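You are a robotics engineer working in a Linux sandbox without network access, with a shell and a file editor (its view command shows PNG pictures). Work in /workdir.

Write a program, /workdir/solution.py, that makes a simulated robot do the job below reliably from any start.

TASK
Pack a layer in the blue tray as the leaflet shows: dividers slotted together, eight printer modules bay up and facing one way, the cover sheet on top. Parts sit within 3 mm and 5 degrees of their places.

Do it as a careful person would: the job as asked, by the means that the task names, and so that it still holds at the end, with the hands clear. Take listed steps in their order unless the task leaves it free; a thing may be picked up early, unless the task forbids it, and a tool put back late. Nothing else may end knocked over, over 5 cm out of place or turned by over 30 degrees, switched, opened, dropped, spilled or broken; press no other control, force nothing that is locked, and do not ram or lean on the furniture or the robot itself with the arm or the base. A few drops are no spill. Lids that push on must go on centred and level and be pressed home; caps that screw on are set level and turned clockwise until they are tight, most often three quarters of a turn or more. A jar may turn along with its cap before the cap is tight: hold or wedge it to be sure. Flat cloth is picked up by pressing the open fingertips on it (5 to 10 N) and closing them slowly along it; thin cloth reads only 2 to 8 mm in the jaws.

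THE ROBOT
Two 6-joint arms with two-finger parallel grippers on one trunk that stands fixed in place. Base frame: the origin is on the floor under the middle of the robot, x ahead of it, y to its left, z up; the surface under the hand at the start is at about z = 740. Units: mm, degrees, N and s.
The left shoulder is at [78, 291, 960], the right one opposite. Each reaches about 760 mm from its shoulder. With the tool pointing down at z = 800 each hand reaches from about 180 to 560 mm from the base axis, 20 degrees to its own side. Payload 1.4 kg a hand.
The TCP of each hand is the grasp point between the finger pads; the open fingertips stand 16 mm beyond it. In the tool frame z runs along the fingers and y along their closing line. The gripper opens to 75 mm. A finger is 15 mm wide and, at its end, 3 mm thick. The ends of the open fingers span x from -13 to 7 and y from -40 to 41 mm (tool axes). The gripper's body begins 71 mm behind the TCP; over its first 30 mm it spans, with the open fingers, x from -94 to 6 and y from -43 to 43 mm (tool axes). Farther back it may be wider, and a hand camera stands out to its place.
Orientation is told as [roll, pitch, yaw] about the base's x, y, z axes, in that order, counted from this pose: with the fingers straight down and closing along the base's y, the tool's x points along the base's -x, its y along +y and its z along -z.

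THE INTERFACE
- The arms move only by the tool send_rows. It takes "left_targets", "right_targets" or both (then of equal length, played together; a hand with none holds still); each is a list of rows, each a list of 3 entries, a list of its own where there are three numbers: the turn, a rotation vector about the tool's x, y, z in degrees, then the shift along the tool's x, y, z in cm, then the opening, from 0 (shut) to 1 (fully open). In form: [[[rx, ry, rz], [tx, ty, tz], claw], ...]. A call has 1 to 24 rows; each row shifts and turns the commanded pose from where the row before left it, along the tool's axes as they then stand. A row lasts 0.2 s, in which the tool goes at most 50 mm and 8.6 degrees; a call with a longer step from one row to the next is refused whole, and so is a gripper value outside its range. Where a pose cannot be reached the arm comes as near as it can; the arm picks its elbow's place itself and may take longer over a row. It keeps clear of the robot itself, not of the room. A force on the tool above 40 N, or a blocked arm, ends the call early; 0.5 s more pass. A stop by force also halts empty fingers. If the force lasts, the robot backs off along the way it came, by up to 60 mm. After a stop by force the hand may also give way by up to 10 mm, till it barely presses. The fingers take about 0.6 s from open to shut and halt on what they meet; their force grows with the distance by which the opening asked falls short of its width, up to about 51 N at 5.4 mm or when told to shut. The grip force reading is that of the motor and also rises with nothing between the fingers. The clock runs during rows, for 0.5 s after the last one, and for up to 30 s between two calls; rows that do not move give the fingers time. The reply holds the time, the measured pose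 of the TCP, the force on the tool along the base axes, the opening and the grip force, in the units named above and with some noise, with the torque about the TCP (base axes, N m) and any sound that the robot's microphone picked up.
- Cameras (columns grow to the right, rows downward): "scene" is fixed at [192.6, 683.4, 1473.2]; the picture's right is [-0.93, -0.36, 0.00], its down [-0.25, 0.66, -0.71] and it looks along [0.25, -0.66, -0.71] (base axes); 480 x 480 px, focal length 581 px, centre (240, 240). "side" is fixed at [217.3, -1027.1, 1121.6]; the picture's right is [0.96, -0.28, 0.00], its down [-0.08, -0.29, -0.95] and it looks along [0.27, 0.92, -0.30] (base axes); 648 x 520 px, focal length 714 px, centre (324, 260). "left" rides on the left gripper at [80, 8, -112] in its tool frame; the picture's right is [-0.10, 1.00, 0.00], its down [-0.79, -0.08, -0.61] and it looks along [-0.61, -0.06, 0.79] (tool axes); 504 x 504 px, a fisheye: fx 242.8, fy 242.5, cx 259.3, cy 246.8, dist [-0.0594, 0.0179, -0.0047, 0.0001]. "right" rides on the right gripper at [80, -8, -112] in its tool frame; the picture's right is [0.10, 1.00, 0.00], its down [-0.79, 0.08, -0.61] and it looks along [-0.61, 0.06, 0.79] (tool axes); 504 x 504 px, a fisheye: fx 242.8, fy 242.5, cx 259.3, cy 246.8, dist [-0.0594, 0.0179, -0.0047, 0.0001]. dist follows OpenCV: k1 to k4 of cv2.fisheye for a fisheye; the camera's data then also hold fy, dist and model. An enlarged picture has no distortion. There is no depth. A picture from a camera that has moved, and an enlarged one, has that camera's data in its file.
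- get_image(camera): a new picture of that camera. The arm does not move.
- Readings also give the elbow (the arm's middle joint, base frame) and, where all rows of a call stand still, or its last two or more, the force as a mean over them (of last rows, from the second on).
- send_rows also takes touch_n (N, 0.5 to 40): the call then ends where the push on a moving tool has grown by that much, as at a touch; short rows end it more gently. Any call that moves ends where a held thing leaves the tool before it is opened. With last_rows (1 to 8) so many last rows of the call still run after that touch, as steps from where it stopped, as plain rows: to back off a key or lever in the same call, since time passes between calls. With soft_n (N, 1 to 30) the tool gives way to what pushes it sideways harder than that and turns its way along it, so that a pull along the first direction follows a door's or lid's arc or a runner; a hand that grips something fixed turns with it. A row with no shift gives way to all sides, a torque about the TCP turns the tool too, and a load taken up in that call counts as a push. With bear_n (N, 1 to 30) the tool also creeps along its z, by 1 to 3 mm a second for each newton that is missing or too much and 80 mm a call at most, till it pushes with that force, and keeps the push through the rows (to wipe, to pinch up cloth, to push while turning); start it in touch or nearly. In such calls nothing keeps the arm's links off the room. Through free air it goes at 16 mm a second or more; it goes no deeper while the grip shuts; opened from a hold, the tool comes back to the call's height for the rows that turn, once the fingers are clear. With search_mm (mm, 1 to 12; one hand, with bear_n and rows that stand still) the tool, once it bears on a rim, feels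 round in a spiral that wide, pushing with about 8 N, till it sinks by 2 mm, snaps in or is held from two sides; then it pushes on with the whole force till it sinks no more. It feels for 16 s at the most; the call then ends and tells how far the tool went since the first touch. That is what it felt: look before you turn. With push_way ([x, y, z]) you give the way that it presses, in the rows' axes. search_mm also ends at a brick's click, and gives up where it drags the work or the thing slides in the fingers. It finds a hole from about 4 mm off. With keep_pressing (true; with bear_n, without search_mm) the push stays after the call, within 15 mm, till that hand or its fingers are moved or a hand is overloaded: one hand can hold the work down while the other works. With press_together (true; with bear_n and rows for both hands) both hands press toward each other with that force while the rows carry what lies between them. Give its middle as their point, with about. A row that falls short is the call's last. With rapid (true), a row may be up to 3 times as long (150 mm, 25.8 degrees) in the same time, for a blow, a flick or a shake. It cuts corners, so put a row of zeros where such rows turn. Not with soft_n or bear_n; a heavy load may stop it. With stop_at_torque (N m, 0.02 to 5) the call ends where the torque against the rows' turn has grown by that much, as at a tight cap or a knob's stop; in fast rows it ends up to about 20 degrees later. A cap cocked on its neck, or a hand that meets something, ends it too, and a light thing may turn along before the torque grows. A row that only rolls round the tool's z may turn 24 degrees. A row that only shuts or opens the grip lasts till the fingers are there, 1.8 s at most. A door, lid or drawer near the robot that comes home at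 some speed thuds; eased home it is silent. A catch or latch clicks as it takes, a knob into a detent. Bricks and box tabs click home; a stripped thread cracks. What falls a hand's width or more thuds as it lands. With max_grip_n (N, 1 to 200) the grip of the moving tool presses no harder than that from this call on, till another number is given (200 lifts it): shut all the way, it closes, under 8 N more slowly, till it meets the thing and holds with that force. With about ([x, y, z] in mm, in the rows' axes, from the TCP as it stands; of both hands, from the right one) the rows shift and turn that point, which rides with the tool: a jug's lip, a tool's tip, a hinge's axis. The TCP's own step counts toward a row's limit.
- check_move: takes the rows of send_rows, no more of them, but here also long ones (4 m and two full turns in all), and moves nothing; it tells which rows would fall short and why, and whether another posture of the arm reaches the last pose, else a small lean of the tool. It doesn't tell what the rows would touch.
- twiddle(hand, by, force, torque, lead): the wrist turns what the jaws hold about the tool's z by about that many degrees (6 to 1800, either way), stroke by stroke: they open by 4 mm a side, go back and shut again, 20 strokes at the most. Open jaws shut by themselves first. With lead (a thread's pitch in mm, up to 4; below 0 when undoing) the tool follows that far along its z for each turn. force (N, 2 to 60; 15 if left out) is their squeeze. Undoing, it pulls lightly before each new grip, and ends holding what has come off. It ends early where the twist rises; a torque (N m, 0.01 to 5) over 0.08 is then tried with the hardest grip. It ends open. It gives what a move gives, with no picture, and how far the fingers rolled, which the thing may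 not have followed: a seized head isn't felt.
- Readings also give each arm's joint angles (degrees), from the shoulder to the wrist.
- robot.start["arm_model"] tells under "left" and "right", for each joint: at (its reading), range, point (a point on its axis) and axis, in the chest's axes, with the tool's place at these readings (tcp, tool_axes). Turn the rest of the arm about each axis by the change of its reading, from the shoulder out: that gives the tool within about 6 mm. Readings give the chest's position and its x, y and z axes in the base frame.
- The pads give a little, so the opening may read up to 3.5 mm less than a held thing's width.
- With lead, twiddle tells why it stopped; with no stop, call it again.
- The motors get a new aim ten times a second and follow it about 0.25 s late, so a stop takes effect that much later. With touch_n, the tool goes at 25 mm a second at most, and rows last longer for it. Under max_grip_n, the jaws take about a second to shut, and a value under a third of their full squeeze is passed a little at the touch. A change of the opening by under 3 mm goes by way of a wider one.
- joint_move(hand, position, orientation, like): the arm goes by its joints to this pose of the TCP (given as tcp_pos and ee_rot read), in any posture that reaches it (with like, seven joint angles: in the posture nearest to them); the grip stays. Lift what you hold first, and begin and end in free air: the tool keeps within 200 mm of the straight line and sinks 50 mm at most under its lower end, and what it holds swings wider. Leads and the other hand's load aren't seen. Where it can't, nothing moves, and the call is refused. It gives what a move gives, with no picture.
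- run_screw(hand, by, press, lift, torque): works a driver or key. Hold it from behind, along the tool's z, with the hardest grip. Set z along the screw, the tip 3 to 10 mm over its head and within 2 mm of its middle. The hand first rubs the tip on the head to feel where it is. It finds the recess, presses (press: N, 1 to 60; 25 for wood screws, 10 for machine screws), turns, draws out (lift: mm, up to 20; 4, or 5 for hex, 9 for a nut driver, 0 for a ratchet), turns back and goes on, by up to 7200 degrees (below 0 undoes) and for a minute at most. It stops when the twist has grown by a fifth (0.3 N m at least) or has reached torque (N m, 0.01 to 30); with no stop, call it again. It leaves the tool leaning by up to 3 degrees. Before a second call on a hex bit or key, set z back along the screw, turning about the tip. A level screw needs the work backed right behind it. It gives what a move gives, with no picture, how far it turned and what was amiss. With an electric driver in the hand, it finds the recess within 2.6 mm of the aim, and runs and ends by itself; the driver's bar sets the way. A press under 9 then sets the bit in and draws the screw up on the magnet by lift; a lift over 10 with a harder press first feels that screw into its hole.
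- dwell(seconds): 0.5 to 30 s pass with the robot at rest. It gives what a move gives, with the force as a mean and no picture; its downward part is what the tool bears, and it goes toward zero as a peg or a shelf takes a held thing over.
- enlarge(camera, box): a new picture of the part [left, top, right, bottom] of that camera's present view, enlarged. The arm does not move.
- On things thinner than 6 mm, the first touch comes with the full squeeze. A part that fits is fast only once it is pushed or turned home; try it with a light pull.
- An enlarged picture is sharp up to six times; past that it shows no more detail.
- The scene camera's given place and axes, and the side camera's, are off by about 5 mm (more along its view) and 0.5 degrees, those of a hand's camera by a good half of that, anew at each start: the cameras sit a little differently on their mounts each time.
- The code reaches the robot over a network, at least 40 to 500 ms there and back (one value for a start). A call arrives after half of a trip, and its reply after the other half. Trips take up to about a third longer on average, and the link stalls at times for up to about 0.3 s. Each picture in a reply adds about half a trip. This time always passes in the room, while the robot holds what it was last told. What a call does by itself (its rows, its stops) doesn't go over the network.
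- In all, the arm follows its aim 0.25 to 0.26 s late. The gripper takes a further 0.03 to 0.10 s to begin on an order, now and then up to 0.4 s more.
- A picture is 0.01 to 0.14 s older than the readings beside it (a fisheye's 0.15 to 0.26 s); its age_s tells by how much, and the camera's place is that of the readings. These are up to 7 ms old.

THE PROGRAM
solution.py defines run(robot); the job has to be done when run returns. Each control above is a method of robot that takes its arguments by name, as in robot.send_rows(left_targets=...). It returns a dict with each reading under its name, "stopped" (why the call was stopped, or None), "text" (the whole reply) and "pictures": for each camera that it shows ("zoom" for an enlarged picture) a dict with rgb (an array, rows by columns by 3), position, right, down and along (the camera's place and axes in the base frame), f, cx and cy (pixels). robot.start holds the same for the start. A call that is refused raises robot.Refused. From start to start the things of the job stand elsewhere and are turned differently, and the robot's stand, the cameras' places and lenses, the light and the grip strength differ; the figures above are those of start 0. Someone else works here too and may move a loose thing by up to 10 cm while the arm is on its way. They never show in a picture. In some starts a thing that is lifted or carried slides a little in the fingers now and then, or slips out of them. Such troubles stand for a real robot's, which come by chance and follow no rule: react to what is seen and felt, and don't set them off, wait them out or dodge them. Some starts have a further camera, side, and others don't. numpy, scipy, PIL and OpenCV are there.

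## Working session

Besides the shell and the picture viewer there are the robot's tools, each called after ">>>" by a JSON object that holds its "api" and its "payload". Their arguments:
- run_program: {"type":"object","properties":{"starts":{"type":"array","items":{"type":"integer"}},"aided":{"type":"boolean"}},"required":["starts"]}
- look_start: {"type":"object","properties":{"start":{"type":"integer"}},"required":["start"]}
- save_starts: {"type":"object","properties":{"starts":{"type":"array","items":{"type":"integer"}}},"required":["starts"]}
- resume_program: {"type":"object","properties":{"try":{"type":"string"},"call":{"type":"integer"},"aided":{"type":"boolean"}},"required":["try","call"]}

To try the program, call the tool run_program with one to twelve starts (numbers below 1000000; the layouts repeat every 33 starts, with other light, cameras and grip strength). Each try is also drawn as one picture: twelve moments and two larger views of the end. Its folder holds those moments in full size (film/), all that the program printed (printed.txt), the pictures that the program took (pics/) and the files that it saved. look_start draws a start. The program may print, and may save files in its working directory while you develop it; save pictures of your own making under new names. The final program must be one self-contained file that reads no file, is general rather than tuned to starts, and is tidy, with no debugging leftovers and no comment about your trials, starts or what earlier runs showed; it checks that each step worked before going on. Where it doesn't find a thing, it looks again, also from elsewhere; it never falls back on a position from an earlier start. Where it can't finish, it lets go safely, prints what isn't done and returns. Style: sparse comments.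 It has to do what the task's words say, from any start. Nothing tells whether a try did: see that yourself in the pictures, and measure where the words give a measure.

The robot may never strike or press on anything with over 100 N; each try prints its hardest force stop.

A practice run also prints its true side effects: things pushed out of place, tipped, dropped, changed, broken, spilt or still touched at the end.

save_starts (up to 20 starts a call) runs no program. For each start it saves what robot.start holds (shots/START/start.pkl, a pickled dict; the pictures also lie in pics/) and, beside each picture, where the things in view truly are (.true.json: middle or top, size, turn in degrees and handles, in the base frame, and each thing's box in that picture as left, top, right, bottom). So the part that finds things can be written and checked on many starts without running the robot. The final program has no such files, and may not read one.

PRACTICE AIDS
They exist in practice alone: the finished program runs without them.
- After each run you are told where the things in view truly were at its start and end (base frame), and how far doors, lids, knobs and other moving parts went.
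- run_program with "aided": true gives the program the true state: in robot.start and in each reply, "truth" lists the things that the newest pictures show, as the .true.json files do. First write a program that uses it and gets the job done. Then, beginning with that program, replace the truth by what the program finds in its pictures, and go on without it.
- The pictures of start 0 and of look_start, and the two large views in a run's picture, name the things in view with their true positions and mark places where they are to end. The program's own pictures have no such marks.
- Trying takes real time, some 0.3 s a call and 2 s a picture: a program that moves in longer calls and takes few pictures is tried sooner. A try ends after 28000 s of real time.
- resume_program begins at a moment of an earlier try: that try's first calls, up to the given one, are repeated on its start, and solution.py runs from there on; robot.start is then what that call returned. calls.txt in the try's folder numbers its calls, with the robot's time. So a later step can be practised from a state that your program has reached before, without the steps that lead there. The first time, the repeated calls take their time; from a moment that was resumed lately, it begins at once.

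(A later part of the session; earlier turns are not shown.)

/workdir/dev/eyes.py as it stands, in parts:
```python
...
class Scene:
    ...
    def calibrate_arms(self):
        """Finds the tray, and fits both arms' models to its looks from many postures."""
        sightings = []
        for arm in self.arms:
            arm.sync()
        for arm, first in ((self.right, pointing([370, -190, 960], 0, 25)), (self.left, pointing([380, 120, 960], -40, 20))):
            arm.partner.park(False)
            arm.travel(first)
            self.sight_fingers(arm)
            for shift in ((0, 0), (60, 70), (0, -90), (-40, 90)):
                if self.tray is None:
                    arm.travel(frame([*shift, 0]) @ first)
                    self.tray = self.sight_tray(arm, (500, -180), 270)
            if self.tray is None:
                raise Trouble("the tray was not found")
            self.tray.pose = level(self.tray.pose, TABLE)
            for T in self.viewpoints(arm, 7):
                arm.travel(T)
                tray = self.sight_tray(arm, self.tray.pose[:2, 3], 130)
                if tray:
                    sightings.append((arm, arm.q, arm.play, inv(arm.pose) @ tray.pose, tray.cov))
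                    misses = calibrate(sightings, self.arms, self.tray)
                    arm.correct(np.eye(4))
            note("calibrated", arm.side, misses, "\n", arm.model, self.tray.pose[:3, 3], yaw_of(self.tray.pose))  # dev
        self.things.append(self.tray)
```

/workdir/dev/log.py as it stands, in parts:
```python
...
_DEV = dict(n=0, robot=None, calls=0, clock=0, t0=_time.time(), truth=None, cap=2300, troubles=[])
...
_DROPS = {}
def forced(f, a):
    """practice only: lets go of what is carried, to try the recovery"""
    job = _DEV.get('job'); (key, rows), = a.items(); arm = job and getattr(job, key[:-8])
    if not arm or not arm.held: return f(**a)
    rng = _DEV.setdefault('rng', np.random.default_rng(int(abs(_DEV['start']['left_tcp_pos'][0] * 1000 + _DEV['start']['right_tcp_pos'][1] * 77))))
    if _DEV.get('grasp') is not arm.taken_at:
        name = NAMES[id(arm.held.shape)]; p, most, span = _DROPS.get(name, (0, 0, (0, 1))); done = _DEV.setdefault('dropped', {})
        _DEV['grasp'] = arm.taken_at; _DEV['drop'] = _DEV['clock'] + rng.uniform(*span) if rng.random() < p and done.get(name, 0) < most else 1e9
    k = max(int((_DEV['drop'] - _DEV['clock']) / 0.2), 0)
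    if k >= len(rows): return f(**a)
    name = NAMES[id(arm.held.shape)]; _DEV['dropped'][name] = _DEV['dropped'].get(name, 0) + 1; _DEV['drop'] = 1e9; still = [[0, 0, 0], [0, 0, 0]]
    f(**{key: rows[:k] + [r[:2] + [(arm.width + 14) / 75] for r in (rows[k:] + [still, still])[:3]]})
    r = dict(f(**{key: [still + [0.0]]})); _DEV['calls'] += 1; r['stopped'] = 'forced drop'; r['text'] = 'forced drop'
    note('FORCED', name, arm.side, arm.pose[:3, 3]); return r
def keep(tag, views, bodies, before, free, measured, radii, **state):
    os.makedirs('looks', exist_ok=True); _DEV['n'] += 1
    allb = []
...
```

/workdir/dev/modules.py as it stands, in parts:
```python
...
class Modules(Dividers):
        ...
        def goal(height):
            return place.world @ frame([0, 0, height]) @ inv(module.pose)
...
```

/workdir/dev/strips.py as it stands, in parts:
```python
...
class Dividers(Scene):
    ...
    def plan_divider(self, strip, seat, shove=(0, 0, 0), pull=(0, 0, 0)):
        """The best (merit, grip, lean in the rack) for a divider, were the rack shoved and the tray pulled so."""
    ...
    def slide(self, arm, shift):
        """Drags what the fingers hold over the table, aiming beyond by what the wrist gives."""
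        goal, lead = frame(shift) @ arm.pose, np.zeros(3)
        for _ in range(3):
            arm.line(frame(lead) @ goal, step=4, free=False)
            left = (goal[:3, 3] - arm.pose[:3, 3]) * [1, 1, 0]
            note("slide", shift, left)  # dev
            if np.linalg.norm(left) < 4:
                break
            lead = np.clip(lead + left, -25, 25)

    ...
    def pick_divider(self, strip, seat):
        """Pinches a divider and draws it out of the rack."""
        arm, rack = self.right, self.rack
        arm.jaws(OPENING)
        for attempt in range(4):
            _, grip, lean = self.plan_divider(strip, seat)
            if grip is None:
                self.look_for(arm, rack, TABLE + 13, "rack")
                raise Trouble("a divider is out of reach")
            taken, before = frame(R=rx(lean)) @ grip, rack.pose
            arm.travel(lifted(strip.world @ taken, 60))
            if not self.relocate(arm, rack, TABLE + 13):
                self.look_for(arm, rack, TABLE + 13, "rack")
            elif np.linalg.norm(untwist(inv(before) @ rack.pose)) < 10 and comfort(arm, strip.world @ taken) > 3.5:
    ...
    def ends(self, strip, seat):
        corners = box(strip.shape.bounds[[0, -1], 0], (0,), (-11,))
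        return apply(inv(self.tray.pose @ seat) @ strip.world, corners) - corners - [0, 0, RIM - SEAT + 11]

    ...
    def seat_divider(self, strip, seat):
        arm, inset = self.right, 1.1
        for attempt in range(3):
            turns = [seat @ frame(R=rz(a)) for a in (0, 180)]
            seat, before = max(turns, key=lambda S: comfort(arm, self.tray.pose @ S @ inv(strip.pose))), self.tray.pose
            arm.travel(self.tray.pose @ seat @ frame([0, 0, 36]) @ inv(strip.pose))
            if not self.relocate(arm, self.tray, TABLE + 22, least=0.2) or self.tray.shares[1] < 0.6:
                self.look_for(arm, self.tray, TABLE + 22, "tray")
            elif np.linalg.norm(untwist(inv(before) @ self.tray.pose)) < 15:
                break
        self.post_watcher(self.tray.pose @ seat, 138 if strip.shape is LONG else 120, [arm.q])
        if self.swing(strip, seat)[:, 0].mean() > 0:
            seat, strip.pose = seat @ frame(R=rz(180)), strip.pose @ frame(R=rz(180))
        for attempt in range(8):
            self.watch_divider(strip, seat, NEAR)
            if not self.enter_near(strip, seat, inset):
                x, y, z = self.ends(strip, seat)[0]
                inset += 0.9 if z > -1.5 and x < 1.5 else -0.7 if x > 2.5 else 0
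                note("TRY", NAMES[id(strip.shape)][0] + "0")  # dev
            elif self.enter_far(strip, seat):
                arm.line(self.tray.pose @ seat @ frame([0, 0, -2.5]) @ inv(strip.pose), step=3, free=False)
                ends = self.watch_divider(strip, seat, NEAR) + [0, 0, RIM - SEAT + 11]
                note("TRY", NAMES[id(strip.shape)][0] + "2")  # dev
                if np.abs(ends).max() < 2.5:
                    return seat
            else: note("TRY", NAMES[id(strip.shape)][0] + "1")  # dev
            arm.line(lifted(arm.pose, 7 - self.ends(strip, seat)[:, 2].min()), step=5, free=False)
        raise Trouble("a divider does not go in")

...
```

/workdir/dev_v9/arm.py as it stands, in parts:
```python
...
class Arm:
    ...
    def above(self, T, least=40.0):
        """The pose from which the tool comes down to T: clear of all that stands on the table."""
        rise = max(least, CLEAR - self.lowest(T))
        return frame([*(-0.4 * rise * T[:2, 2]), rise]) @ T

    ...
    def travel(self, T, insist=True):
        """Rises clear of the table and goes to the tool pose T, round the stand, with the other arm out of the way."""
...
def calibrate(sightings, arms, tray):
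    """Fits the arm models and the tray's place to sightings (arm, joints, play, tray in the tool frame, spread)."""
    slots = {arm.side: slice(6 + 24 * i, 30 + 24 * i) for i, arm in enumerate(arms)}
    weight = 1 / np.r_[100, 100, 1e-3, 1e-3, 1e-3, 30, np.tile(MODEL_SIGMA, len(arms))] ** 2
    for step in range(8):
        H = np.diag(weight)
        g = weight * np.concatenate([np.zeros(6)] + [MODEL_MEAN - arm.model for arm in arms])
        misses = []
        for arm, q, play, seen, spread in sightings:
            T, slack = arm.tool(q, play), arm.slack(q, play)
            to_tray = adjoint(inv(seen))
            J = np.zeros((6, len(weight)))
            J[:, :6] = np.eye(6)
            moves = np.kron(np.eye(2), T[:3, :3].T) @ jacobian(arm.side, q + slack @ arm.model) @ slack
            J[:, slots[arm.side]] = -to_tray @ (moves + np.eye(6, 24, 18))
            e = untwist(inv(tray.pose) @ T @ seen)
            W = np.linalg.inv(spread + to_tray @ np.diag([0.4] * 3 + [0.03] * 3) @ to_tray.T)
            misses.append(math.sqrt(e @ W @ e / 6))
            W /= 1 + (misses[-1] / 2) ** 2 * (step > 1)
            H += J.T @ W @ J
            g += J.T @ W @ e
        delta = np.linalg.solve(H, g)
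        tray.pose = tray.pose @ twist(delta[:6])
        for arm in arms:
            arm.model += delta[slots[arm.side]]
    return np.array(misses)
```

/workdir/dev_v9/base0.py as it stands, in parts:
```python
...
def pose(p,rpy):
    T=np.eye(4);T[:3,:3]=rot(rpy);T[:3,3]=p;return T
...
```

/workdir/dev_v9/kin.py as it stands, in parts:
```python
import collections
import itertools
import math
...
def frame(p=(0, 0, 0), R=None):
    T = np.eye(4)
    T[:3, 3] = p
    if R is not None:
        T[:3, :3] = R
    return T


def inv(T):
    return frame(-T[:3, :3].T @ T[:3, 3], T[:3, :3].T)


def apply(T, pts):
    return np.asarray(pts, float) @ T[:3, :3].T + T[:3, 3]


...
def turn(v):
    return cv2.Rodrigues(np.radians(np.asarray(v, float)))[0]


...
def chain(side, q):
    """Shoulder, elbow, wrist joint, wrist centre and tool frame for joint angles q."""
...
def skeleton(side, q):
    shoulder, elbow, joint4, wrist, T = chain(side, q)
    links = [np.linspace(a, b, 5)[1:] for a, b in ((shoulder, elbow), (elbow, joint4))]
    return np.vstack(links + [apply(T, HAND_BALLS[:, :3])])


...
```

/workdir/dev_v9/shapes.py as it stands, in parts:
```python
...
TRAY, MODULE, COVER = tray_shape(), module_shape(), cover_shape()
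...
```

```bash
cd /workdir; python - <<'E'
import re,sys; sys.path.insert(0,'dev'); from ed import *
sub('arm.py','''        misses = []
''','''        misses = []  # dev
''')
sub('arm.py','''            misses.append(math.sqrt(e @ W @ e / 6))
            W /= 1 + (misses[-1] / 2) ** 2 * (step > 1)
''','''            misses.append(math.sqrt(e @ W @ e / 6))  # dev
            W /= 1 + (e @ W @ e / 24) * (step > 1)
''')
sub('arm.py','    return np.array(misses)','    _DEV["misses"] = np.array(misses)  # dev')
sub('eyes.py','misses = calibrate(','calibrate(')
sub('eyes.py','arm.side, misses,','arm.side, _DEV["misses"],')
sub('strips.py','''        for attempt in range(4):
            _, grip, lean''','''        for _ in range(4):
            _, grip, lean''')
sub('strips.py','''            _, grip, lean = self.plan_divider(strip, seat)''','''            grip, lean = self.plan_divider(strip, seat)[1:]''')
sub('strips.py','''        for attempt in range(3):
            turns''','''        for _ in range(3):
            turns''')
sub('strips.py','''        for attempt in range(8):
            self.watch_divider''','''        for _ in range(8):
            self.watch_divider''')
sub('strips.py','x, y, z = self.ends(strip, seat)[0]','x, _, z = self.ends(strip, seat)[0]')
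sub('modules.py','''        for attempt in range(4):
            before = module.world''','''        for _ in range(4):
            before = module.world''')
sub('modules.py','''        for attempt in range(3):
            arm.travel(arm.above(goal(0)))''','''        for _ in range(3):
            arm.travel(arm.above(goal(0)))''')
sub('modules.py','''        for attempt in range(8):
            for module''','''        for _ in range(8):
            for module''')
sub('job.py','''        for attempt in range(4):
            grip, before''','''        for _ in range(4):
            grip, before''')
sub('kin.py','''    shoulder, elbow, joint4, wrist, T = chain(side, q)
    links''','''    shoulder, elbow, joint4, _, T = chain(side, q)
    links''')
sub('kin.py','import collections\n','''"""Packs a layer in the blue tray: four dividers, eight printer modules and the cover sheet.

The hand cameras find each thing by fitting the edges of its known shape. Both arms are first calibrated on the tray,
and each part is then steered to its place by sight. Poses are 4 x 4 frames; units are mm and degrees.
"""
import collections
''')
E
python build.py; python dev/lint.py | grep -v "unused local"; (OMP_NUM_THREADS=1 timeout 550 python -u dev/mock.py 3 6 2>&1 | tail -5) & (OMP_NUM_THREADS=1 timeout 550 python -u dev/mock.py 20 6 2>&1 | tail -5); wait; grep -hE "TROUBLE|Error" runs/mock_start{3,20}/log.txt
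```

```text
unused def _T
unused def __getattr__
unused global _T
self attrs not stored {'middle', 'cell', 'reach'}
stored never loaded {'reply'}
t 262 wall 183 troubles 0 
time 262.39999999999515
t 304 wall 259 troubles 0 
time 304.59999999999377
```

```bash
cd /workdir; python - <<'E'
import re,sys; sys.path.insert(0,'dev'); from ed import *
sub('log.py','''    k = max(int((_DEV['drop'] - _DEV['clock']) / 0.2), 0)
''','''    k = max(int((_DEV['drop'] - _DEV['clock']) / 0.2), 0)
    if k < 1e6 and arm.held.shape is MODULE and _DROPS.get('over_tray'):
        T, over = arm.pose, []
        for i, r in enumerate(rows):
            T = T @ frame(np.array(r[1]) * 10, turn(r[0])); x, y, z = apply(inv(job.tray.pose) @ T, arm.held.pose[:3, 3])
            if abs(x) < 185 and abs(y) < 90 and z > 60: over.append(i)
        k = max(over[rng.integers(min(len(over), 4))] - 1, 0) if over else 1e9
''')
E
cat > dev/x29.py <<'E'
_DROPS.update(MODULE=(0.25, 2, (2.5, 9)), over_tray=True)
_DEV['cap'] = 1800
E
python build.py extra=x29; (OMP_NUM_THREADS=1 timeout 300 python -u dev/mock.py 3 6 2>&1 | tail -5); grep -hE "TROUBLE|Error|FORCED" runs/mock_start3/log.txt | head
```

```text
[109 118] FORCED MODULE left [707.51 333.16 834.37]
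[109 121] TROUBLE fill_cell (6,) the left arm was stopped: forced drop
[222 259] TROUBLE fill_cell (7,) no module can be brought to its cell
```

>>> {"api": "run_program", "payload": {"starts": [330,332,334,336,338,340,343,346,349,351,354,361], "aided": true}}

```text
start 330: the program ran to its end; ended at 1302 s after 633 calls; force stops 0; side effects: none; picture: runs/035_start330/film.png
truly, at the start (base frame, mm): blue layer tray middle [477.0, -142.0, 751.0], turned 96.0 degrees; long divider middle [355.0, -94.0, 756.0], turned -85.0 degrees; short divider middle [325.0, -96.0, 756.0], turned -85.0 degrees; short divider middle [296.0, -99.0, 756.0], turned -85.0 degrees; short divider middle [266.0, -101.0, 756.0], turned -85.0 degrees; finished printer module middle [241.0, 207.0, 760.0], turned 35.0 degrees; finished printer module middle [273.0, 86.0, 760.0], turned 97.0 degrees; finished printer module middle [348.0, 255.0, 759.0], turned 116.0 degrees; finished printer module middle [451.0, 100.0, 759.0], turned -11.0 degrees; finished printer module middle [455.0, 236.0, 759.0], turned -94.0 degrees; finished printer module middle [488.0, 339.0, 756.0], turned 4.0 degrees; finished printer module middle [607.0, 341.0, 756.0], turned 75.0 degrees; finished printer module middle [733.0, 141.0, 756.0], turned 114.0 degrees; cover sheet middle [374.0, -471.0, 776.0], turned 7.0 degrees; divider rack middle [310.0, -97.0, 746.0], turned -85.0 degrees; power lead middle [304.0, 550.0, 743.0]
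truly, at the end (base frame, mm): blue layer tray middle [477.0, -143.0, 751.0], turned 96.0 degrees; long divider middle [477.0, -143.0, 755.0], turned -84.0 degrees; short divider middle [477.0, -143.0, 755.0], turned -175.0 degrees; short divider middle [485.0, -224.0, 755.0], turned -174.0 degrees; short divider middle [469.0, -61.0, 755.0], turned -175.0 degrees; finished printer module middle [438.0, -105.0, 760.0], turned -85.0 degrees; finished printer module middle [515.0, -180.0, 760.0], turned -85.0 degrees; finished printer module middle [454.0, -270.0, 760.0], turned -84.0 degrees; finished printer module middle [524.0, -261.0, 760.0], turned -84.0 degrees; finished printer module middle [499.0, -16.0, 760.0], turned -85.0 degrees; finished printer module middle [506.0, -98.0, 760.0], turned -85.0 degrees; finished printer module middle [446.0, -187.0, 760.0], turned -85.0 degrees; finished printer module middle [431.0, -22.0, 760.0], turned -84.0 degrees; cover sheet middle [477.0, -142.0, 777.0], turned 95.0 degrees; network lead middle [305.0, 440.0, 743.0]; sheet rest middle [374.0, -471.0, 757.0], turned 7.0 degrees
t 1302 wall 2075 troubles 2  D [0.  0.  0.6 0.4] P [0.6 0.9 1.2 1.  1.4 2.  0.3 2.2] C [1.]

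start 332: the program ran to its end; ended at 1138 s after 703 calls; force stops 0; side effects: none; picture: runs/035_start332/film.png
truly, at the start (base frame, mm): blue layer tray middle [406.0, -286.0, 751.0], turned -93.0 degrees; long divider middle [285.0, -263.0, 756.0], turned -84.0 degrees; short divider middle [255.0, -266.0, 756.0], turned -84.0 degrees; short divider middle [226.0, -269.0, 756.0], turned -84.0 degrees; short divider middle [196.0, -273.0, 756.0], turned -84.0 degrees; finished printer module middle [186.0, 76.0, 759.0], turned -80.0 degrees; finished printer module middle [195.0, -114.0, 756.0], turned -81.0 degrees; finished printer module middle [366.0, 187.0, 756.0], turned 5.0 degrees; finished printer module middle [325.0, -36.0, 759.0], turned 37.0 degrees; finished printer module middle [405.0, 86.0, 759.0], turned -94.0 degrees; finished printer module middle [544.0, 78.0, 758.0], turned 162.0 degrees; finished printer module middle [560.0, 214.0, 756.0], turned 113.0 degrees; finished printer module middle [479.0, -48.0, 759.0], turned 82.0 degrees; cover sheet middle [354.0, -567.0, 776.0], turned 4.0 degrees; divider rack middle [240.0, -268.0, 746.0], turned -84.0 degrees; feed card middle [360.0, 35.0, 741.0], turned -90.0 degrees
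truly, at the end (base frame, mm): blue layer tray middle [406.0, -286.0, 751.0], turned -94.0 degrees; long divider middle [406.0, -286.0, 755.0], turned 86.0 degrees; short divider middle [406.0, -286.0, 755.0], turned 176.0 degrees; short divider middle [401.0, -368.0, 755.0], turned 176.0 degrees; short divider middle [411.0, -204.0, 755.0], turned 176.0 degrees; finished printer module middle [378.0, -160.0, 760.0], turned -94.0 degrees; finished printer module middle [374.0, -243.0, 760.0], turned -94.0 degrees; finished printer module middle [438.0, -329.0, 760.0], turned -94.0 degrees; finished printer module middle [434.0, -410.0, 760.0], turned -93.0 degrees; finished printer module middle [444.0, -247.0, 760.0], turned -93.0 degrees; finished printer module middle [369.0, -324.0, 760.0], turned -94.0 degrees; finished printer module middle [364.0, -406.0, 760.0], turned -93.0 degrees; finished printer module middle [448.0, -165.0, 760.0], turned -93.0 degrees; cover sheet middle [407.0, -285.0, 777.0], turned 87.0 degrees; power lead middle [254.0, 400.0, 743.0]; power plug middle [354.0, 374.0, 746.0], turned -90.0 degrees
t 1138 wall 2003 troubles 4  D [0.  0.  0.7 0.7] P [1.9 0.3 0.3 2.  0.6 0.9 1.5 1.7] C [1.4]

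start 334: the program ran to its end; ended at 1531 s after 793 calls; force stops 0; side effects: none; picture: runs/035_start334/film.png
truly, at the start (base frame, mm): blue layer tray middle [470.0, -78.0, 751.0], turned -85.0 degrees; long divider middle [339.0, -72.0, 756.0], turned -86.0 degrees; short divider middle [309.0, -74.0, 756.0], turned -86.0 degrees; short divider middle [279.0, -76.0, 756.0], turned -86.0 degrees; short divider middle [249.0, -78.0, 756.0], turned -86.0 degrees; finished printer module middle [273.0, 81.0, 756.0], turned -177.0 degrees; finished printer module middle [226.0, 344.0, 758.0], turned 89.0 degrees; finished printer module middle [492.0, 387.0, 756.0], turned -110.0 degrees; finished printer module middle [367.0, 184.0, 759.0], turned -89.0 degrees; finished printer module middle [455.0, 286.0, 759.0], turned -94.0 degrees; finished printer module middle [455.0, 184.0, 759.0], turned -91.0 degrees; finished printer module middle [317.0, 397.0, 756.0], turned 89.0 degrees; finished printer module middle [625.0, 201.0, 758.0], turned -33.0 degrees; cover sheet middle [398.0, -379.0, 776.0], turned -10.0 degrees; divider rack middle [294.0, -75.0, 746.0], turned -86.0 degrees; feed card middle [410.0, 235.0, 741.0], turned -90.0 degrees
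truly, at the end (base frame, mm): blue layer tray middle [469.0, -78.0, 751.0], turned -85.0 degrees; long divider middle [469.0, -78.0, 755.0], turned -85.0 degrees; short divider middle [469.0, -78.0, 755.0], turned -175.0 degrees; short divider middle [476.0, -160.0, 755.0], turned -175.0 degrees; short divider middle [461.0, 3.0, 755.0], turned -175.0 degrees; finished printer module middle [514.0, -197.0, 760.0], turned -85.0 degrees; finished printer module middle [423.0, 41.0, 760.0], turned -85.0 degrees; finished printer module middle [508.0, -116.0, 760.0], turned -84.0 degrees; finished printer module middle [501.0, -34.0, 760.0], turned -84.0 degrees; finished printer module middle [445.0, -205.0, 760.0], turned -84.0 degrees; finished printer module middle [492.0, 46.0, 760.0], turned -85.0 degrees; finished printer module middle [436.0, -123.0, 760.0], turned -84.0 degrees; finished printer module middle [429.0, -40.0, 760.0], turned -86.0 degrees; cover sheet middle [469.0, -78.0, 777.0], turned -85.0 degrees; network lead middle [305.0, 490.0, 743.0]; network plug middle [407.0, 464.0, 747.0], turned -90.0 degrees
t 1531 wall 2583 troubles 3  D [0.  0.  0.3 1.1] P [0.8 0.6 0.6 0.7 1.4 2.  2.  1.6] C [0.]

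start 336: the program ran to its end; ended at 1448 s after 827 calls; force stops 0; side effects: none; picture: runs/035_start336/film.png
truly, at the start (base frame, mm): blue layer tray middle [580.0, -295.0, 751.0], turned -88.0 degrees; long divider middle [467.0, -294.0, 756.0], turned -94.0 degrees; short divider middle [437.0, -292.0, 756.0], turned -94.0 degrees; short divider middle [407.0, -290.0, 756.0], turned -94.0 degrees; short divider middle [377.0, -287.0, 756.0], turned -94.0 degrees; finished printer module middle [498.0, -18.0, 759.0], turned -164.0 degrees; finished printer module middle [344.0, -36.0, 759.0], turned -120.0 degrees; finished printer module middle [362.0, 209.0, 756.0], turned 12.0 degrees; finished printer module middle [453.0, 79.0, 759.0], turned 87.0 degrees; finished printer module middle [358.0, -147.0, 756.0], turned -156.0 degrees; finished printer module middle [527.0, 185.0, 756.0], turned 130.0 degrees; finished printer module middle [744.0, 95.0, 756.0], turned 11.0 degrees; finished printer module middle [648.0, -67.0, 758.0], turned 74.0 degrees; cover sheet middle [486.0, -608.0, 776.0], turned -4.0 degrees; power lead middle [404.0, 400.0, 743.0]; network lead middle [405.0, 290.0, 743.0]
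truly, at the end (base frame, mm): blue layer tray middle [562.0, -296.0, 751.0], turned -88.0 degrees; long divider middle [562.0, -296.0, 755.0], turned -88.0 degrees; short divider middle [562.0, -296.0, 755.0], turned -178.0 degrees; short divider middle [565.0, -378.0, 755.0], turned -178.0 degrees; short divider middle [559.0, -214.0, 755.0], turned -178.0 degrees; finished printer module middle [596.0, -253.0, 760.0], turned -88.0 degrees; finished printer module middle [533.0, -420.0, 760.0], turned -88.0 degrees; finished printer module middle [599.0, -337.0, 760.0], turned -89.0 degrees; finished printer module middle [594.0, -171.0, 760.0], turned -88.0 degrees; finished printer module middle [602.0, -418.0, 760.0], turned -88.0 degrees; finished printer module middle [529.0, -337.0, 760.0], turned -88.0 degrees; finished printer module middle [524.0, -175.0, 760.0], turned -88.0 degrees; finished printer module middle [526.0, -256.0, 760.0], turned -88.0 degrees; cover sheet middle [562.0, -295.0, 777.0], turned 92.0 degrees; power lead middle [404.0, 400.0, 743.0]; network lead middle [405.0, 290.0, 743.0]
t 1447 wall 2407 troubles 2  D [0.  0.  0.1 0.1] P [0.9 1.7 1.4 1.6 0.8 1.3 1.5 0.5] C [1.]

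start 338: the program ran to its end; ended at 1050 s after 640 calls; force stops 0; side effects: none; picture: runs/035_start338/film.png
truly, at the start (base frame, mm): blue layer tray middle [474.0, -207.0, 751.0], turned -88.0 degrees; long divider middle [356.0, -228.0, 756.0], turned -88.0 degrees; short divider middle [326.0, -229.0, 756.0], turned -88.0 degrees; short divider middle [296.0, -231.0, 756.0], turned -88.0 degrees; short divider middle [266.0, -232.0, 756.0], turned -88.0 degrees; finished printer module middle [556.0, 236.0, 756.0], turned -169.0 degrees; finished printer module middle [263.0, -98.0, 756.0], turned -168.0 degrees; finished printer module middle [357.0, 197.0, 758.0], turned 95.0 degrees; finished printer module middle [355.0, 30.0, 759.0], turned -88.0 degrees; finished printer module middle [661.0, 89.0, 756.0], turned 133.0 degrees; finished printer module middle [443.0, 32.0, 759.0], turned -90.0 degrees; finished printer module middle [529.0, 135.0, 759.0], turned -89.0 degrees; finished printer module middle [531.0, 33.0, 759.0], turned -93.0 degrees; cover sheet middle [353.0, -526.0, 776.0], turned -16.0 degrees; power lead middle [304.0, 450.0, 743.0]; divider rack middle [311.0, -230.0, 746.0], turned -88.0 degrees
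truly, at the end (base frame, mm): blue layer tray middle [473.0, -207.0, 751.0], turned -88.0 degrees; long divider middle [473.0, -208.0, 755.0], turned -88.0 degrees; short divider middle [473.0, -207.0, 755.0], turned -178.0 degrees; short divider middle [476.0, -289.0, 755.0], turned -178.0 degrees; short divider middle [470.0, -125.0, 755.0], turned -178.0 degrees; finished printer module middle [439.0, -250.0, 760.0], turned -89.0 degrees; finished printer module middle [507.0, -166.0, 760.0], turned -89.0 degrees; finished printer module middle [435.0, -167.0, 760.0], turned -90.0 degrees; finished printer module middle [512.0, -330.0, 760.0], turned -88.0 degrees; finished printer module middle [435.0, -85.0, 760.0], turned -89.0 degrees; finished printer module middle [510.0, -246.0, 760.0], turned -88.0 degrees; finished printer module middle [504.0, -84.0, 760.0], turned -88.0 degrees; finished printer module middle [440.0, -331.0, 760.0], turned -88.0 degrees; cover sheet middle [472.0, -207.0, 777.0], turned 92.0 degrees; sheet rest middle [353.0, -526.0, 757.0], turned -16.0 degrees; power plug middle [404.0, 424.0, 746.0], turned -90.0 degrees
t 1050 wall 1828 troubles 3  D [1.  0.  0.1 0.1] P [0.9 1.3 1.6 1.3 1.3 1.  1.2 2.3] C [1.]

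start 340: the program ran to its end; ended at 1342 s after 836 calls; force stops 0; side effects: none; picture: runs/035_start340/film.png
truly, at the start (base frame, mm): blue layer tray middle [606.0, -109.0, 751.0], turned -101.0 degrees; long divider middle [433.0, -44.0, 756.0], turned -89.0 degrees; short divider middle [403.0, -44.0, 756.0], turned -89.0 degrees; short divider middle [373.0, -44.0, 756.0], turned -89.0 degrees; short divider middle [343.0, -45.0, 756.0], turned -89.0 degrees; finished printer module middle [352.0, 268.0, 759.0], turned -174.0 degrees; finished printer module middle [346.0, 114.0, 758.0], turned 126.0 degrees; finished printer module middle [467.0, 286.0, 759.0], turned -87.0 degrees; finished printer module middle [467.0, 184.0, 759.0], turned -89.0 degrees; finished printer module middle [555.0, 225.0, 759.0], turned -79.0 degrees; finished printer module middle [768.0, 282.0, 756.0], turned -1.0 degrees; finished printer module middle [643.0, 286.0, 759.0], turned -90.0 degrees; finished printer module middle [667.0, 170.0, 759.0], turned -180.0 degrees; cover sheet middle [546.0, -420.0, 776.0], turned 4.0 degrees; feed card middle [510.0, 235.0, 741.0], turned -90.0 degrees; divider rack middle [388.0, -44.0, 746.0], turned -89.0 degrees
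truly, at the end (base frame, mm): blue layer tray middle [604.0, -109.0, 751.0], turned -101.0 degrees; long divider middle [605.0, -109.0, 755.0], turned -101.0 degrees; short divider middle [604.0, -109.0, 755.0], turned 169.0 degrees; short divider middle [589.0, -190.0, 755.0], turned 169.0 degrees; short divider middle [620.0, -28.0, 755.0], turned 169.0 degrees; finished printer module middle [615.0, -236.0, 760.0], turned -100.0 degrees; finished printer module middle [631.0, -158.0, 760.0], turned -102.0 degrees; finished printer module middle [548.0, -223.0, 760.0], turned -100.0 degrees; finished printer module middle [562.0, -144.0, 760.0], turned -101.0 degrees; finished printer module middle [647.0, -77.0, 760.0], turned -102.0 degrees; finished printer module middle [592.0, 20.0, 760.0], turned -101.0 degrees; finished printer module middle [662.0, 5.0, 760.0], turned -101.0 degrees; finished printer module middle [579.0, -62.0, 760.0], turned -101.0 degrees; cover sheet middle [604.0, -110.0, 777.0], turned 79.0 degrees; network lead middle [405.0, 490.0, 743.0]; power lead middle [404.0, 600.0, 743.0]
t 1341 wall 2274 troubles 3  D [1.  0.  0.8 0.6] P [0.4 2.1 1.8 1.4 1.8 1.9 0.2 1.5] C [1.]

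start 343: the program ran to its end; ended at 1820 s after 907 calls; force stops 0; side effects: none; picture: runs/035_start343/film.png
truly, at the start (base frame, mm): blue layer tray middle [477.0, -126.0, 751.0], turned 92.0 degrees; long divider middle [355.0, -141.0, 756.0], turned -96.0 degrees; short divider middle [325.0, -138.0, 756.0], turned -96.0 degrees; short divider middle [295.0, -135.0, 756.0], turned -96.0 degrees; short divider middle [265.0, -132.0, 756.0], turned -96.0 degrees; finished printer module middle [225.0, 261.0, 758.0], turned 98.0 degrees; finished printer module middle [356.0, 147.0, 759.0], turned 42.0 degrees; finished printer module middle [367.0, 253.0, 759.0], turned 170.0 degrees; finished printer module middle [473.0, 122.0, 759.0], turned 117.0 degrees; finished printer module middle [478.0, 274.0, 759.0], turned -163.0 degrees; finished printer module middle [758.0, 164.0, 756.0], turned 175.0 degrees; finished printer module middle [356.0, 350.0, 756.0], turned -179.0 degrees; finished printer module middle [610.0, 144.0, 758.0], turned -29.0 degrees; cover sheet middle [350.0, -452.0, 776.0], turned -4.0 degrees; divider rack middle [310.0, -136.0, 746.0], turned -96.0 degrees; feed card middle [410.0, 185.0, 741.0], turned -90.0 degrees
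truly, at the end (base frame, mm): blue layer tray middle [477.0, -126.0, 751.0], turned 92.0 degrees; long divider middle [477.0, -126.0, 755.0], turned -88.0 degrees; short divider middle [477.0, -126.0, 755.0], turned -178.0 degrees; short divider middle [479.0, -208.0, 755.0], turned -178.0 degrees; short divider middle [475.0, -44.0, 755.0], turned -178.0 degrees; finished printer module middle [442.0, -168.0, 760.0], turned -88.0 degrees; finished printer module middle [514.0, -248.0, 760.0], turned -88.0 degrees; finished printer module middle [512.0, 0.0, 762.0], turned -87.0 degrees; finished printer module middle [446.0, -250.0, 760.0], turned -88.0 degrees; finished printer module middle [511.0, -84.0, 760.0], turned -89.0 degrees; finished printer module middle [441.0, -87.0, 760.0], turned -89.0 degrees; finished printer module middle [512.0, -166.0, 760.0], turned -88.0 degrees; finished printer module middle [568.0, -8.0, 763.0], turned -88.0 degrees; cover sheet middle [350.0, -452.0, 776.0], turned -4.0 degrees; sheet rest middle [350.0, -452.0, 757.0], turned -4.0 degrees; network lead middle [305.0, 440.0, 743.0]
CRASH ^^^^^^^^
  File "solution.py", line 13, in call
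    if _DEV['clock'] > _DEV['cap'] or _time.time() - _DEV['t0'] > _DEV['cap'] * 2.1: raise RuntimeError('dev cap')
                                                                                     ^^^^^^^^^^^^^^^^^^^^^^^^^^^^^
RuntimeError: dev cap

t 1819 wall 3294 troubles 6  D [0.  0.  0.9 0.9] P [1.5 2.3 5.1 0.3 0.5 0.9 1.4] C []

start 346: the program ran to its end; ended at 1057 s after 679 calls; force stops 0; side effects: none; picture: runs/035_start346/film.png
truly, at the start (base frame, mm): blue layer tray middle [482.0, -254.0, 751.0], turned -87.0 degrees; long divider middle [352.0, -284.0, 756.0], turned -84.0 degrees; short divider middle [322.0, -287.0, 756.0], turned -84.0 degrees; short divider middle [292.0, -290.0, 756.0], turned -84.0 degrees; short divider middle [262.0, -294.0, 756.0], turned -84.0 degrees; finished printer module middle [272.0, 121.0, 759.0], turned -94.0 degrees; finished printer module middle [272.0, 19.0, 759.0], turned -92.0 degrees; finished printer module middle [360.0, 122.0, 759.0], turned -87.0 degrees; finished printer module middle [360.0, 20.0, 759.0], turned -89.0 degrees; finished printer module middle [324.0, 247.0, 756.0], turned -175.0 degrees; finished printer module middle [454.0, 51.0, 759.0], turned -79.0 degrees; finished printer module middle [585.0, 121.0, 758.0], turned -87.0 degrees; finished printer module middle [536.0, 21.0, 759.0], turned -93.0 degrees; cover sheet middle [450.0, -571.0, 776.0], turned -7.0 degrees; power lead middle [304.0, 450.0, 743.0]; network lead middle [305.0, 340.0, 743.0]
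truly, at the end (base frame, mm): blue layer tray middle [481.0, -255.0, 751.0], turned -87.0 degrees; long divider middle [482.0, -255.0, 755.0], turned -87.0 degrees; short divider middle [482.0, -255.0, 755.0], turned 3.0 degrees; short divider middle [486.0, -337.0, 755.0], turned 3.0 degrees; short divider middle [477.0, -173.0, 755.0], turned 3.0 degrees; finished printer module middle [509.0, -130.0, 760.0], turned -87.0 degrees; finished printer module middle [455.0, -380.0, 760.0], turned -87.0 degrees; finished printer module middle [523.0, -376.0, 760.0], turned -86.0 degrees; finished printer module middle [519.0, -295.0, 760.0], turned -87.0 degrees; finished printer module middle [443.0, -216.0, 760.0], turned -89.0 degrees; finished printer module middle [513.0, -211.0, 760.0], turned -87.0 degrees; finished printer module middle [440.0, -135.0, 760.0], turned -87.0 degrees; finished printer module middle [448.0, -299.0, 760.0], turned -85.0 degrees; cover sheet middle [480.0, -253.0, 777.0], turned 94.0 degrees; power lead middle [304.0, 450.0, 743.0]; power plug middle [404.0, 476.0, 746.0], turned -90.0 degrees
t 1056 wall 1925 troubles 2  D [1.  1.  0.7 0.3] P [0.6 2.5 0.6 1.3 0.9 1.5 1.1 1.2] C [2.2]

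start 349: the program ran to its end; ended at 1363 s after 779 calls; force stops 0; side effects: none; picture: runs/035_start349/film.png
truly, at the start (base frame, mm): blue layer tray middle [504.0, -300.0, 751.0], turned -85.0 degrees; long divider middle [390.0, -280.0, 756.0], turned -90.0 degrees; short divider middle [360.0, -280.0, 756.0], turned -90.0 degrees; short divider middle [330.0, -280.0, 756.0], turned -90.0 degrees; short divider middle [300.0, -280.0, 756.0], turned -90.0 degrees; finished printer module middle [308.0, 85.0, 759.0], turned 100.0 degrees; finished printer module middle [304.0, -155.0, 756.0], turned 101.0 degrees; finished printer module middle [568.0, 141.0, 760.0], turned -33.0 degrees; finished printer module middle [365.0, -34.0, 759.0], turned 114.0 degrees; finished printer module middle [511.0, -1.0, 759.0], turned -9.0 degrees; finished printer module middle [346.0, 199.0, 756.0], turned -171.0 degrees; finished printer module middle [759.0, 57.0, 756.0], turned 127.0 degrees; finished printer module middle [621.0, -23.0, 760.0], turned -158.0 degrees; cover sheet middle [448.0, -608.0, 776.0], turned 8.0 degrees; divider rack middle [345.0, -280.0, 746.0], turned -90.0 degrees; power lead middle [354.0, 400.0, 743.0]
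truly, at the end (base frame, mm): blue layer tray middle [504.0, -299.0, 751.0], turned -86.0 degrees; long divider middle [504.0, -299.0, 755.0], turned 94.0 degrees; short divider middle [504.0, -299.0, 755.0], turned 4.0 degrees; short divider middle [510.0, -381.0, 755.0], turned -176.0 degrees; short divider middle [498.0, -217.0, 755.0], turned -176.0 degrees; finished printer module middle [529.0, -174.0, 760.0], turned -85.0 degrees; finished printer module middle [536.0, -256.0, 760.0], turned -87.0 degrees; finished printer module middle [472.0, -344.0, 760.0], turned -85.0 degrees; finished printer module middle [541.0, -337.0, 760.0], turned -85.0 degrees; finished printer module middle [548.0, -420.0, 760.0], turned -85.0 degrees; finished printer module middle [478.0, -425.0, 760.0], turned -85.0 degrees; finished printer module middle [461.0, -179.0, 760.0], turned -86.0 degrees; finished printer module middle [465.0, -261.0, 760.0], turned -86.0 degrees; cover sheet middle [504.0, -299.0, 777.0], turned 94.0 degrees; power lead middle [354.0, 400.0, 743.0]; power plug middle [454.0, 426.0, 746.0], turned -90.0 degrees
t 1362 wall 2369 troubles 2  D [0.  0.  0.3 0.3] P [1.3 0.3 1.7 0.9 0.9 0.9 0.6 1.3] C [0.]

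start 351: the program ran to its end; ended at 404 s after 234 calls; force stops 0; side effects: none; picture: runs/035_start351/film.png
truly, at the start (base frame, mm): blue layer tray middle [417.0, -77.0, 751.0], turned -93.0 degrees; long divider middle [264.0, -76.0, 756.0], turned -92.0 degrees; short divider middle [234.0, -75.0, 756.0], turned -92.0 degrees; short divider middle [204.0, -74.0, 756.0], turned -92.0 degrees; short divider middle [174.0, -73.0, 756.0], turned -92.0 degrees; finished printer module middle [367.0, 394.0, 756.0], turned 44.0 degrees; finished printer module middle [215.0, 167.0, 759.0], turned -38.0 degrees; finished printer module middle [242.0, 345.0, 758.0], turned -83.0 degrees; finished printer module middle [469.0, 399.0, 756.0], turned 79.0 degrees; finished printer module middle [405.0, 286.0, 759.0], turned -94.0 degrees; finished printer module middle [405.0, 184.0, 759.0], turned -91.0 degrees; finished printer module middle [613.0, 328.0, 756.0], turned 109.0 degrees; finished printer module middle [513.0, 190.0, 759.0], turned 126.0 degrees; cover sheet middle [445.0, -427.0, 776.0], turned 6.0 degrees; divider rack middle [219.0, -75.0, 746.0], turned -92.0 degrees; feed card middle [360.0, 235.0, 741.0], turned -90.0 degrees
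truly, at the end (base frame, mm): blue layer tray middle [416.0, -77.0, 751.0], turned -93.0 degrees; long divider middle [416.0, -77.0, 755.0], turned -93.0 degrees; short divider middle [417.0, -77.0, 755.0], turned 177.0 degrees; short divider middle [412.0, -159.0, 755.0], turned 177.0 degrees; short divider middle [213.0, -74.0, 756.0], turned -93.0 degrees; finished printer module middle [367.0, 394.0, 756.0], turned 44.0 degrees; finished printer module middle [215.0, 167.0, 759.0], turned -38.0 degrees; finished printer module middle [242.0, 345.0, 758.0], turned -83.0 degrees; finished printer module middle [469.0, 399.0, 756.0], turned 79.0 degrees; finished printer module middle [405.0, 286.0, 759.0], turned -94.0 degrees; finished printer module middle [405.0, 184.0, 759.0], turned -91.0 degrees; finished printer module middle [613.0, 328.0, 756.0], turned 109.0 degrees; finished printer module middle [513.0, 190.0, 759.0], turned 126.0 degrees; cover sheet middle [445.0, -427.0, 776.0], turned 6.0 degrees; network plug middle [357.0, 464.0, 747.0], turned -90.0 degrees; network plug middle [357.0, 516.0, 747.0], turned -90.0 degrees
Not done (a divider is out of reach): divider 4, module 1, module 2, module 3, module 4, module 5, module 6, module 7, module 8, checking the modules, checking module 1, checking module 2, checking module 3, checking module 4, checking module 5, checking module 6, checking module 7, checking module 8, the cover
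t 404 wall 746 troubles 8  D [0.  1.  0.3] P [] C []

start 354: the program ran to its end; ended at 1045 s after 681 calls; force stops 0; side effects: none; picture: runs/035_start354/film.png
truly, at the start (base frame, mm): blue layer tray middle [462.0, -116.0, 751.0], turned -82.0 degrees; long divider middle [326.0, -135.0, 756.0], turned -89.0 degrees; short divider middle [296.0, -135.0, 756.0], turned -89.0 degrees; short divider middle [266.0, -136.0, 756.0], turned -89.0 degrees; short divider middle [236.0, -137.0, 756.0], turned -89.0 degrees; finished printer module middle [378.0, 328.0, 756.0], turned 180.0 degrees; finished printer module middle [240.0, 289.0, 758.0], turned -68.0 degrees; finished printer module middle [421.0, 145.0, 759.0], turned -88.0 degrees; finished printer module middle [491.0, 365.0, 756.0], turned 26.0 degrees; finished printer module middle [455.0, 236.0, 759.0], turned -94.0 degrees; finished printer module middle [252.0, -12.0, 756.0], turned 86.0 degrees; finished printer module middle [690.0, 164.0, 756.0], turned -145.0 degrees; finished printer module middle [304.0, 134.0, 759.0], turned -94.0 degrees; cover sheet middle [355.0, -463.0, 776.0], turned -15.0 degrees; divider rack middle [281.0, -136.0, 746.0], turned -89.0 degrees; feed card middle [410.0, 185.0, 741.0], turned -90.0 degrees
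truly, at the end (base frame, mm): blue layer tray middle [462.0, -116.0, 751.0], turned -82.0 degrees; long divider middle [463.0, -116.0, 755.0], turned -82.0 degrees; short divider middle [462.0, -116.0, 755.0], turned -172.0 degrees; short divider middle [474.0, -197.0, 755.0], turned -172.0 degrees; short divider middle [450.0, -35.0, 755.0], turned -172.0 degrees; finished printer module middle [433.0, -161.0, 760.0], turned -81.0 degrees; finished printer module middle [421.0, -80.0, 760.0], turned -82.0 degrees; finished printer module middle [502.0, -151.0, 760.0], turned -83.0 degrees; finished printer module middle [478.0, 10.0, 760.0], turned -82.0 degrees; finished printer module middle [491.0, -71.0, 760.0], turned -82.0 degrees; finished printer module middle [446.0, -243.0, 760.0], turned -80.0 degrees; finished printer module middle [410.0, 0.0, 760.0], turned -82.0 degrees; finished printer module middle [515.0, -234.0, 760.0], turned -82.0 degrees; cover sheet middle [462.0, -116.0, 777.0], turned 98.0 degrees; sheet rest middle [355.0, -463.0, 757.0], turned -15.0 degrees; network lead middle [305.0, 440.0, 743.0]
t 1044 wall 1875 troubles 4  D [1.  0.  0.6 0.6] P [0.5 0.7 0.8 1.7 0.5 1.6 1.  1.6] C [0.]

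start 361: the program ran to its end; ended at 1093 s after 588 calls; force stops 0; side effects: ly module0 is still touched; picture: runs/035_start361/film.png
truly, at the start (base frame, mm): blue layer tray middle [421.0, -251.0, 751.0], turned -85.0 degrees; long divider middle [297.0, -270.0, 756.0], turned -92.0 degrees; short divider middle [267.0, -269.0, 756.0], turned -92.0 degrees; short divider middle [237.0, -268.0, 756.0], turned -92.0 degrees; short divider middle [207.0, -267.0, 756.0], turned -92.0 degrees; finished printer module middle [190.0, 126.0, 758.0], turned -20.0 degrees; finished printer module middle [216.0, 233.0, 756.0], turned 166.0 degrees; finished printer module middle [384.0, 190.0, 760.0], turned 31.0 degrees; finished printer module middle [302.0, -10.0, 760.0], turned 92.0 degrees; finished printer module middle [214.0, -92.0, 756.0], turned -178.0 degrees; finished printer module middle [360.0, 82.0, 759.0], turned -160.0 degrees; finished printer module middle [549.0, 140.0, 760.0], turned -63.0 degrees; finished printer module middle [500.0, -2.0, 759.0], turned -165.0 degrees; cover sheet middle [355.0, -550.0, 776.0], turned 4.0 degrees; divider rack middle [252.0, -268.0, 746.0], turned -92.0 degrees; feed card middle [360.0, 85.0, 741.0], turned -90.0 degrees
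truly, at the end (base frame, mm): blue layer tray middle [421.0, -251.0, 751.0], turned -85.0 degrees; long divider middle [421.0, -252.0, 755.0], turned -86.0 degrees; short divider middle [421.0, -251.0, 755.0], turned -175.0 degrees; short divider middle [427.0, -333.0, 755.0], turned -176.0 degrees; short divider middle [414.0, -170.0, 755.0], turned 5.0 degrees; finished printer module middle [188.0, 125.0, 760.0], turned -20.0 degrees; finished printer module middle [389.0, -295.0, 760.0], turned -85.0 degrees; finished printer module middle [396.0, -377.0, 760.0], turned -85.0 degrees; finished printer module middle [465.0, -372.0, 760.0], turned -86.0 degrees; finished printer module middle [446.0, -125.0, 760.0], turned -85.0 degrees; finished printer module middle [459.0, -289.0, 760.0], turned -85.0 degrees; finished printer module middle [382.0, -214.0, 760.0], turned -86.0 degrees; finished printer module middle [452.0, -206.0, 760.0], turned -86.0 degrees; cover sheet middle [355.0, -550.0, 776.0], turned 4.0 degrees; feed card middle [360.0, 85.0, 741.0], turned -90.0 degrees; divider rack middle [271.0, -268.0, 746.0], turned -92.0 degrees
Not done (a place is out of the left arm's reach): module 8, checking the modules, checking module 1, checking module 2, checking module 3, checking module 4, checking module 5, checking module 6, checking module 7, checking module 8, the cover
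The arms could not be brought clear (a place is out of the left arm's reach).
t 1093 wall 1962 troubles 20  D [1.  0.  0.6 0.8] P [0.5 0.6 1.4 0.6 0.2 1.3 1.5] C []
```

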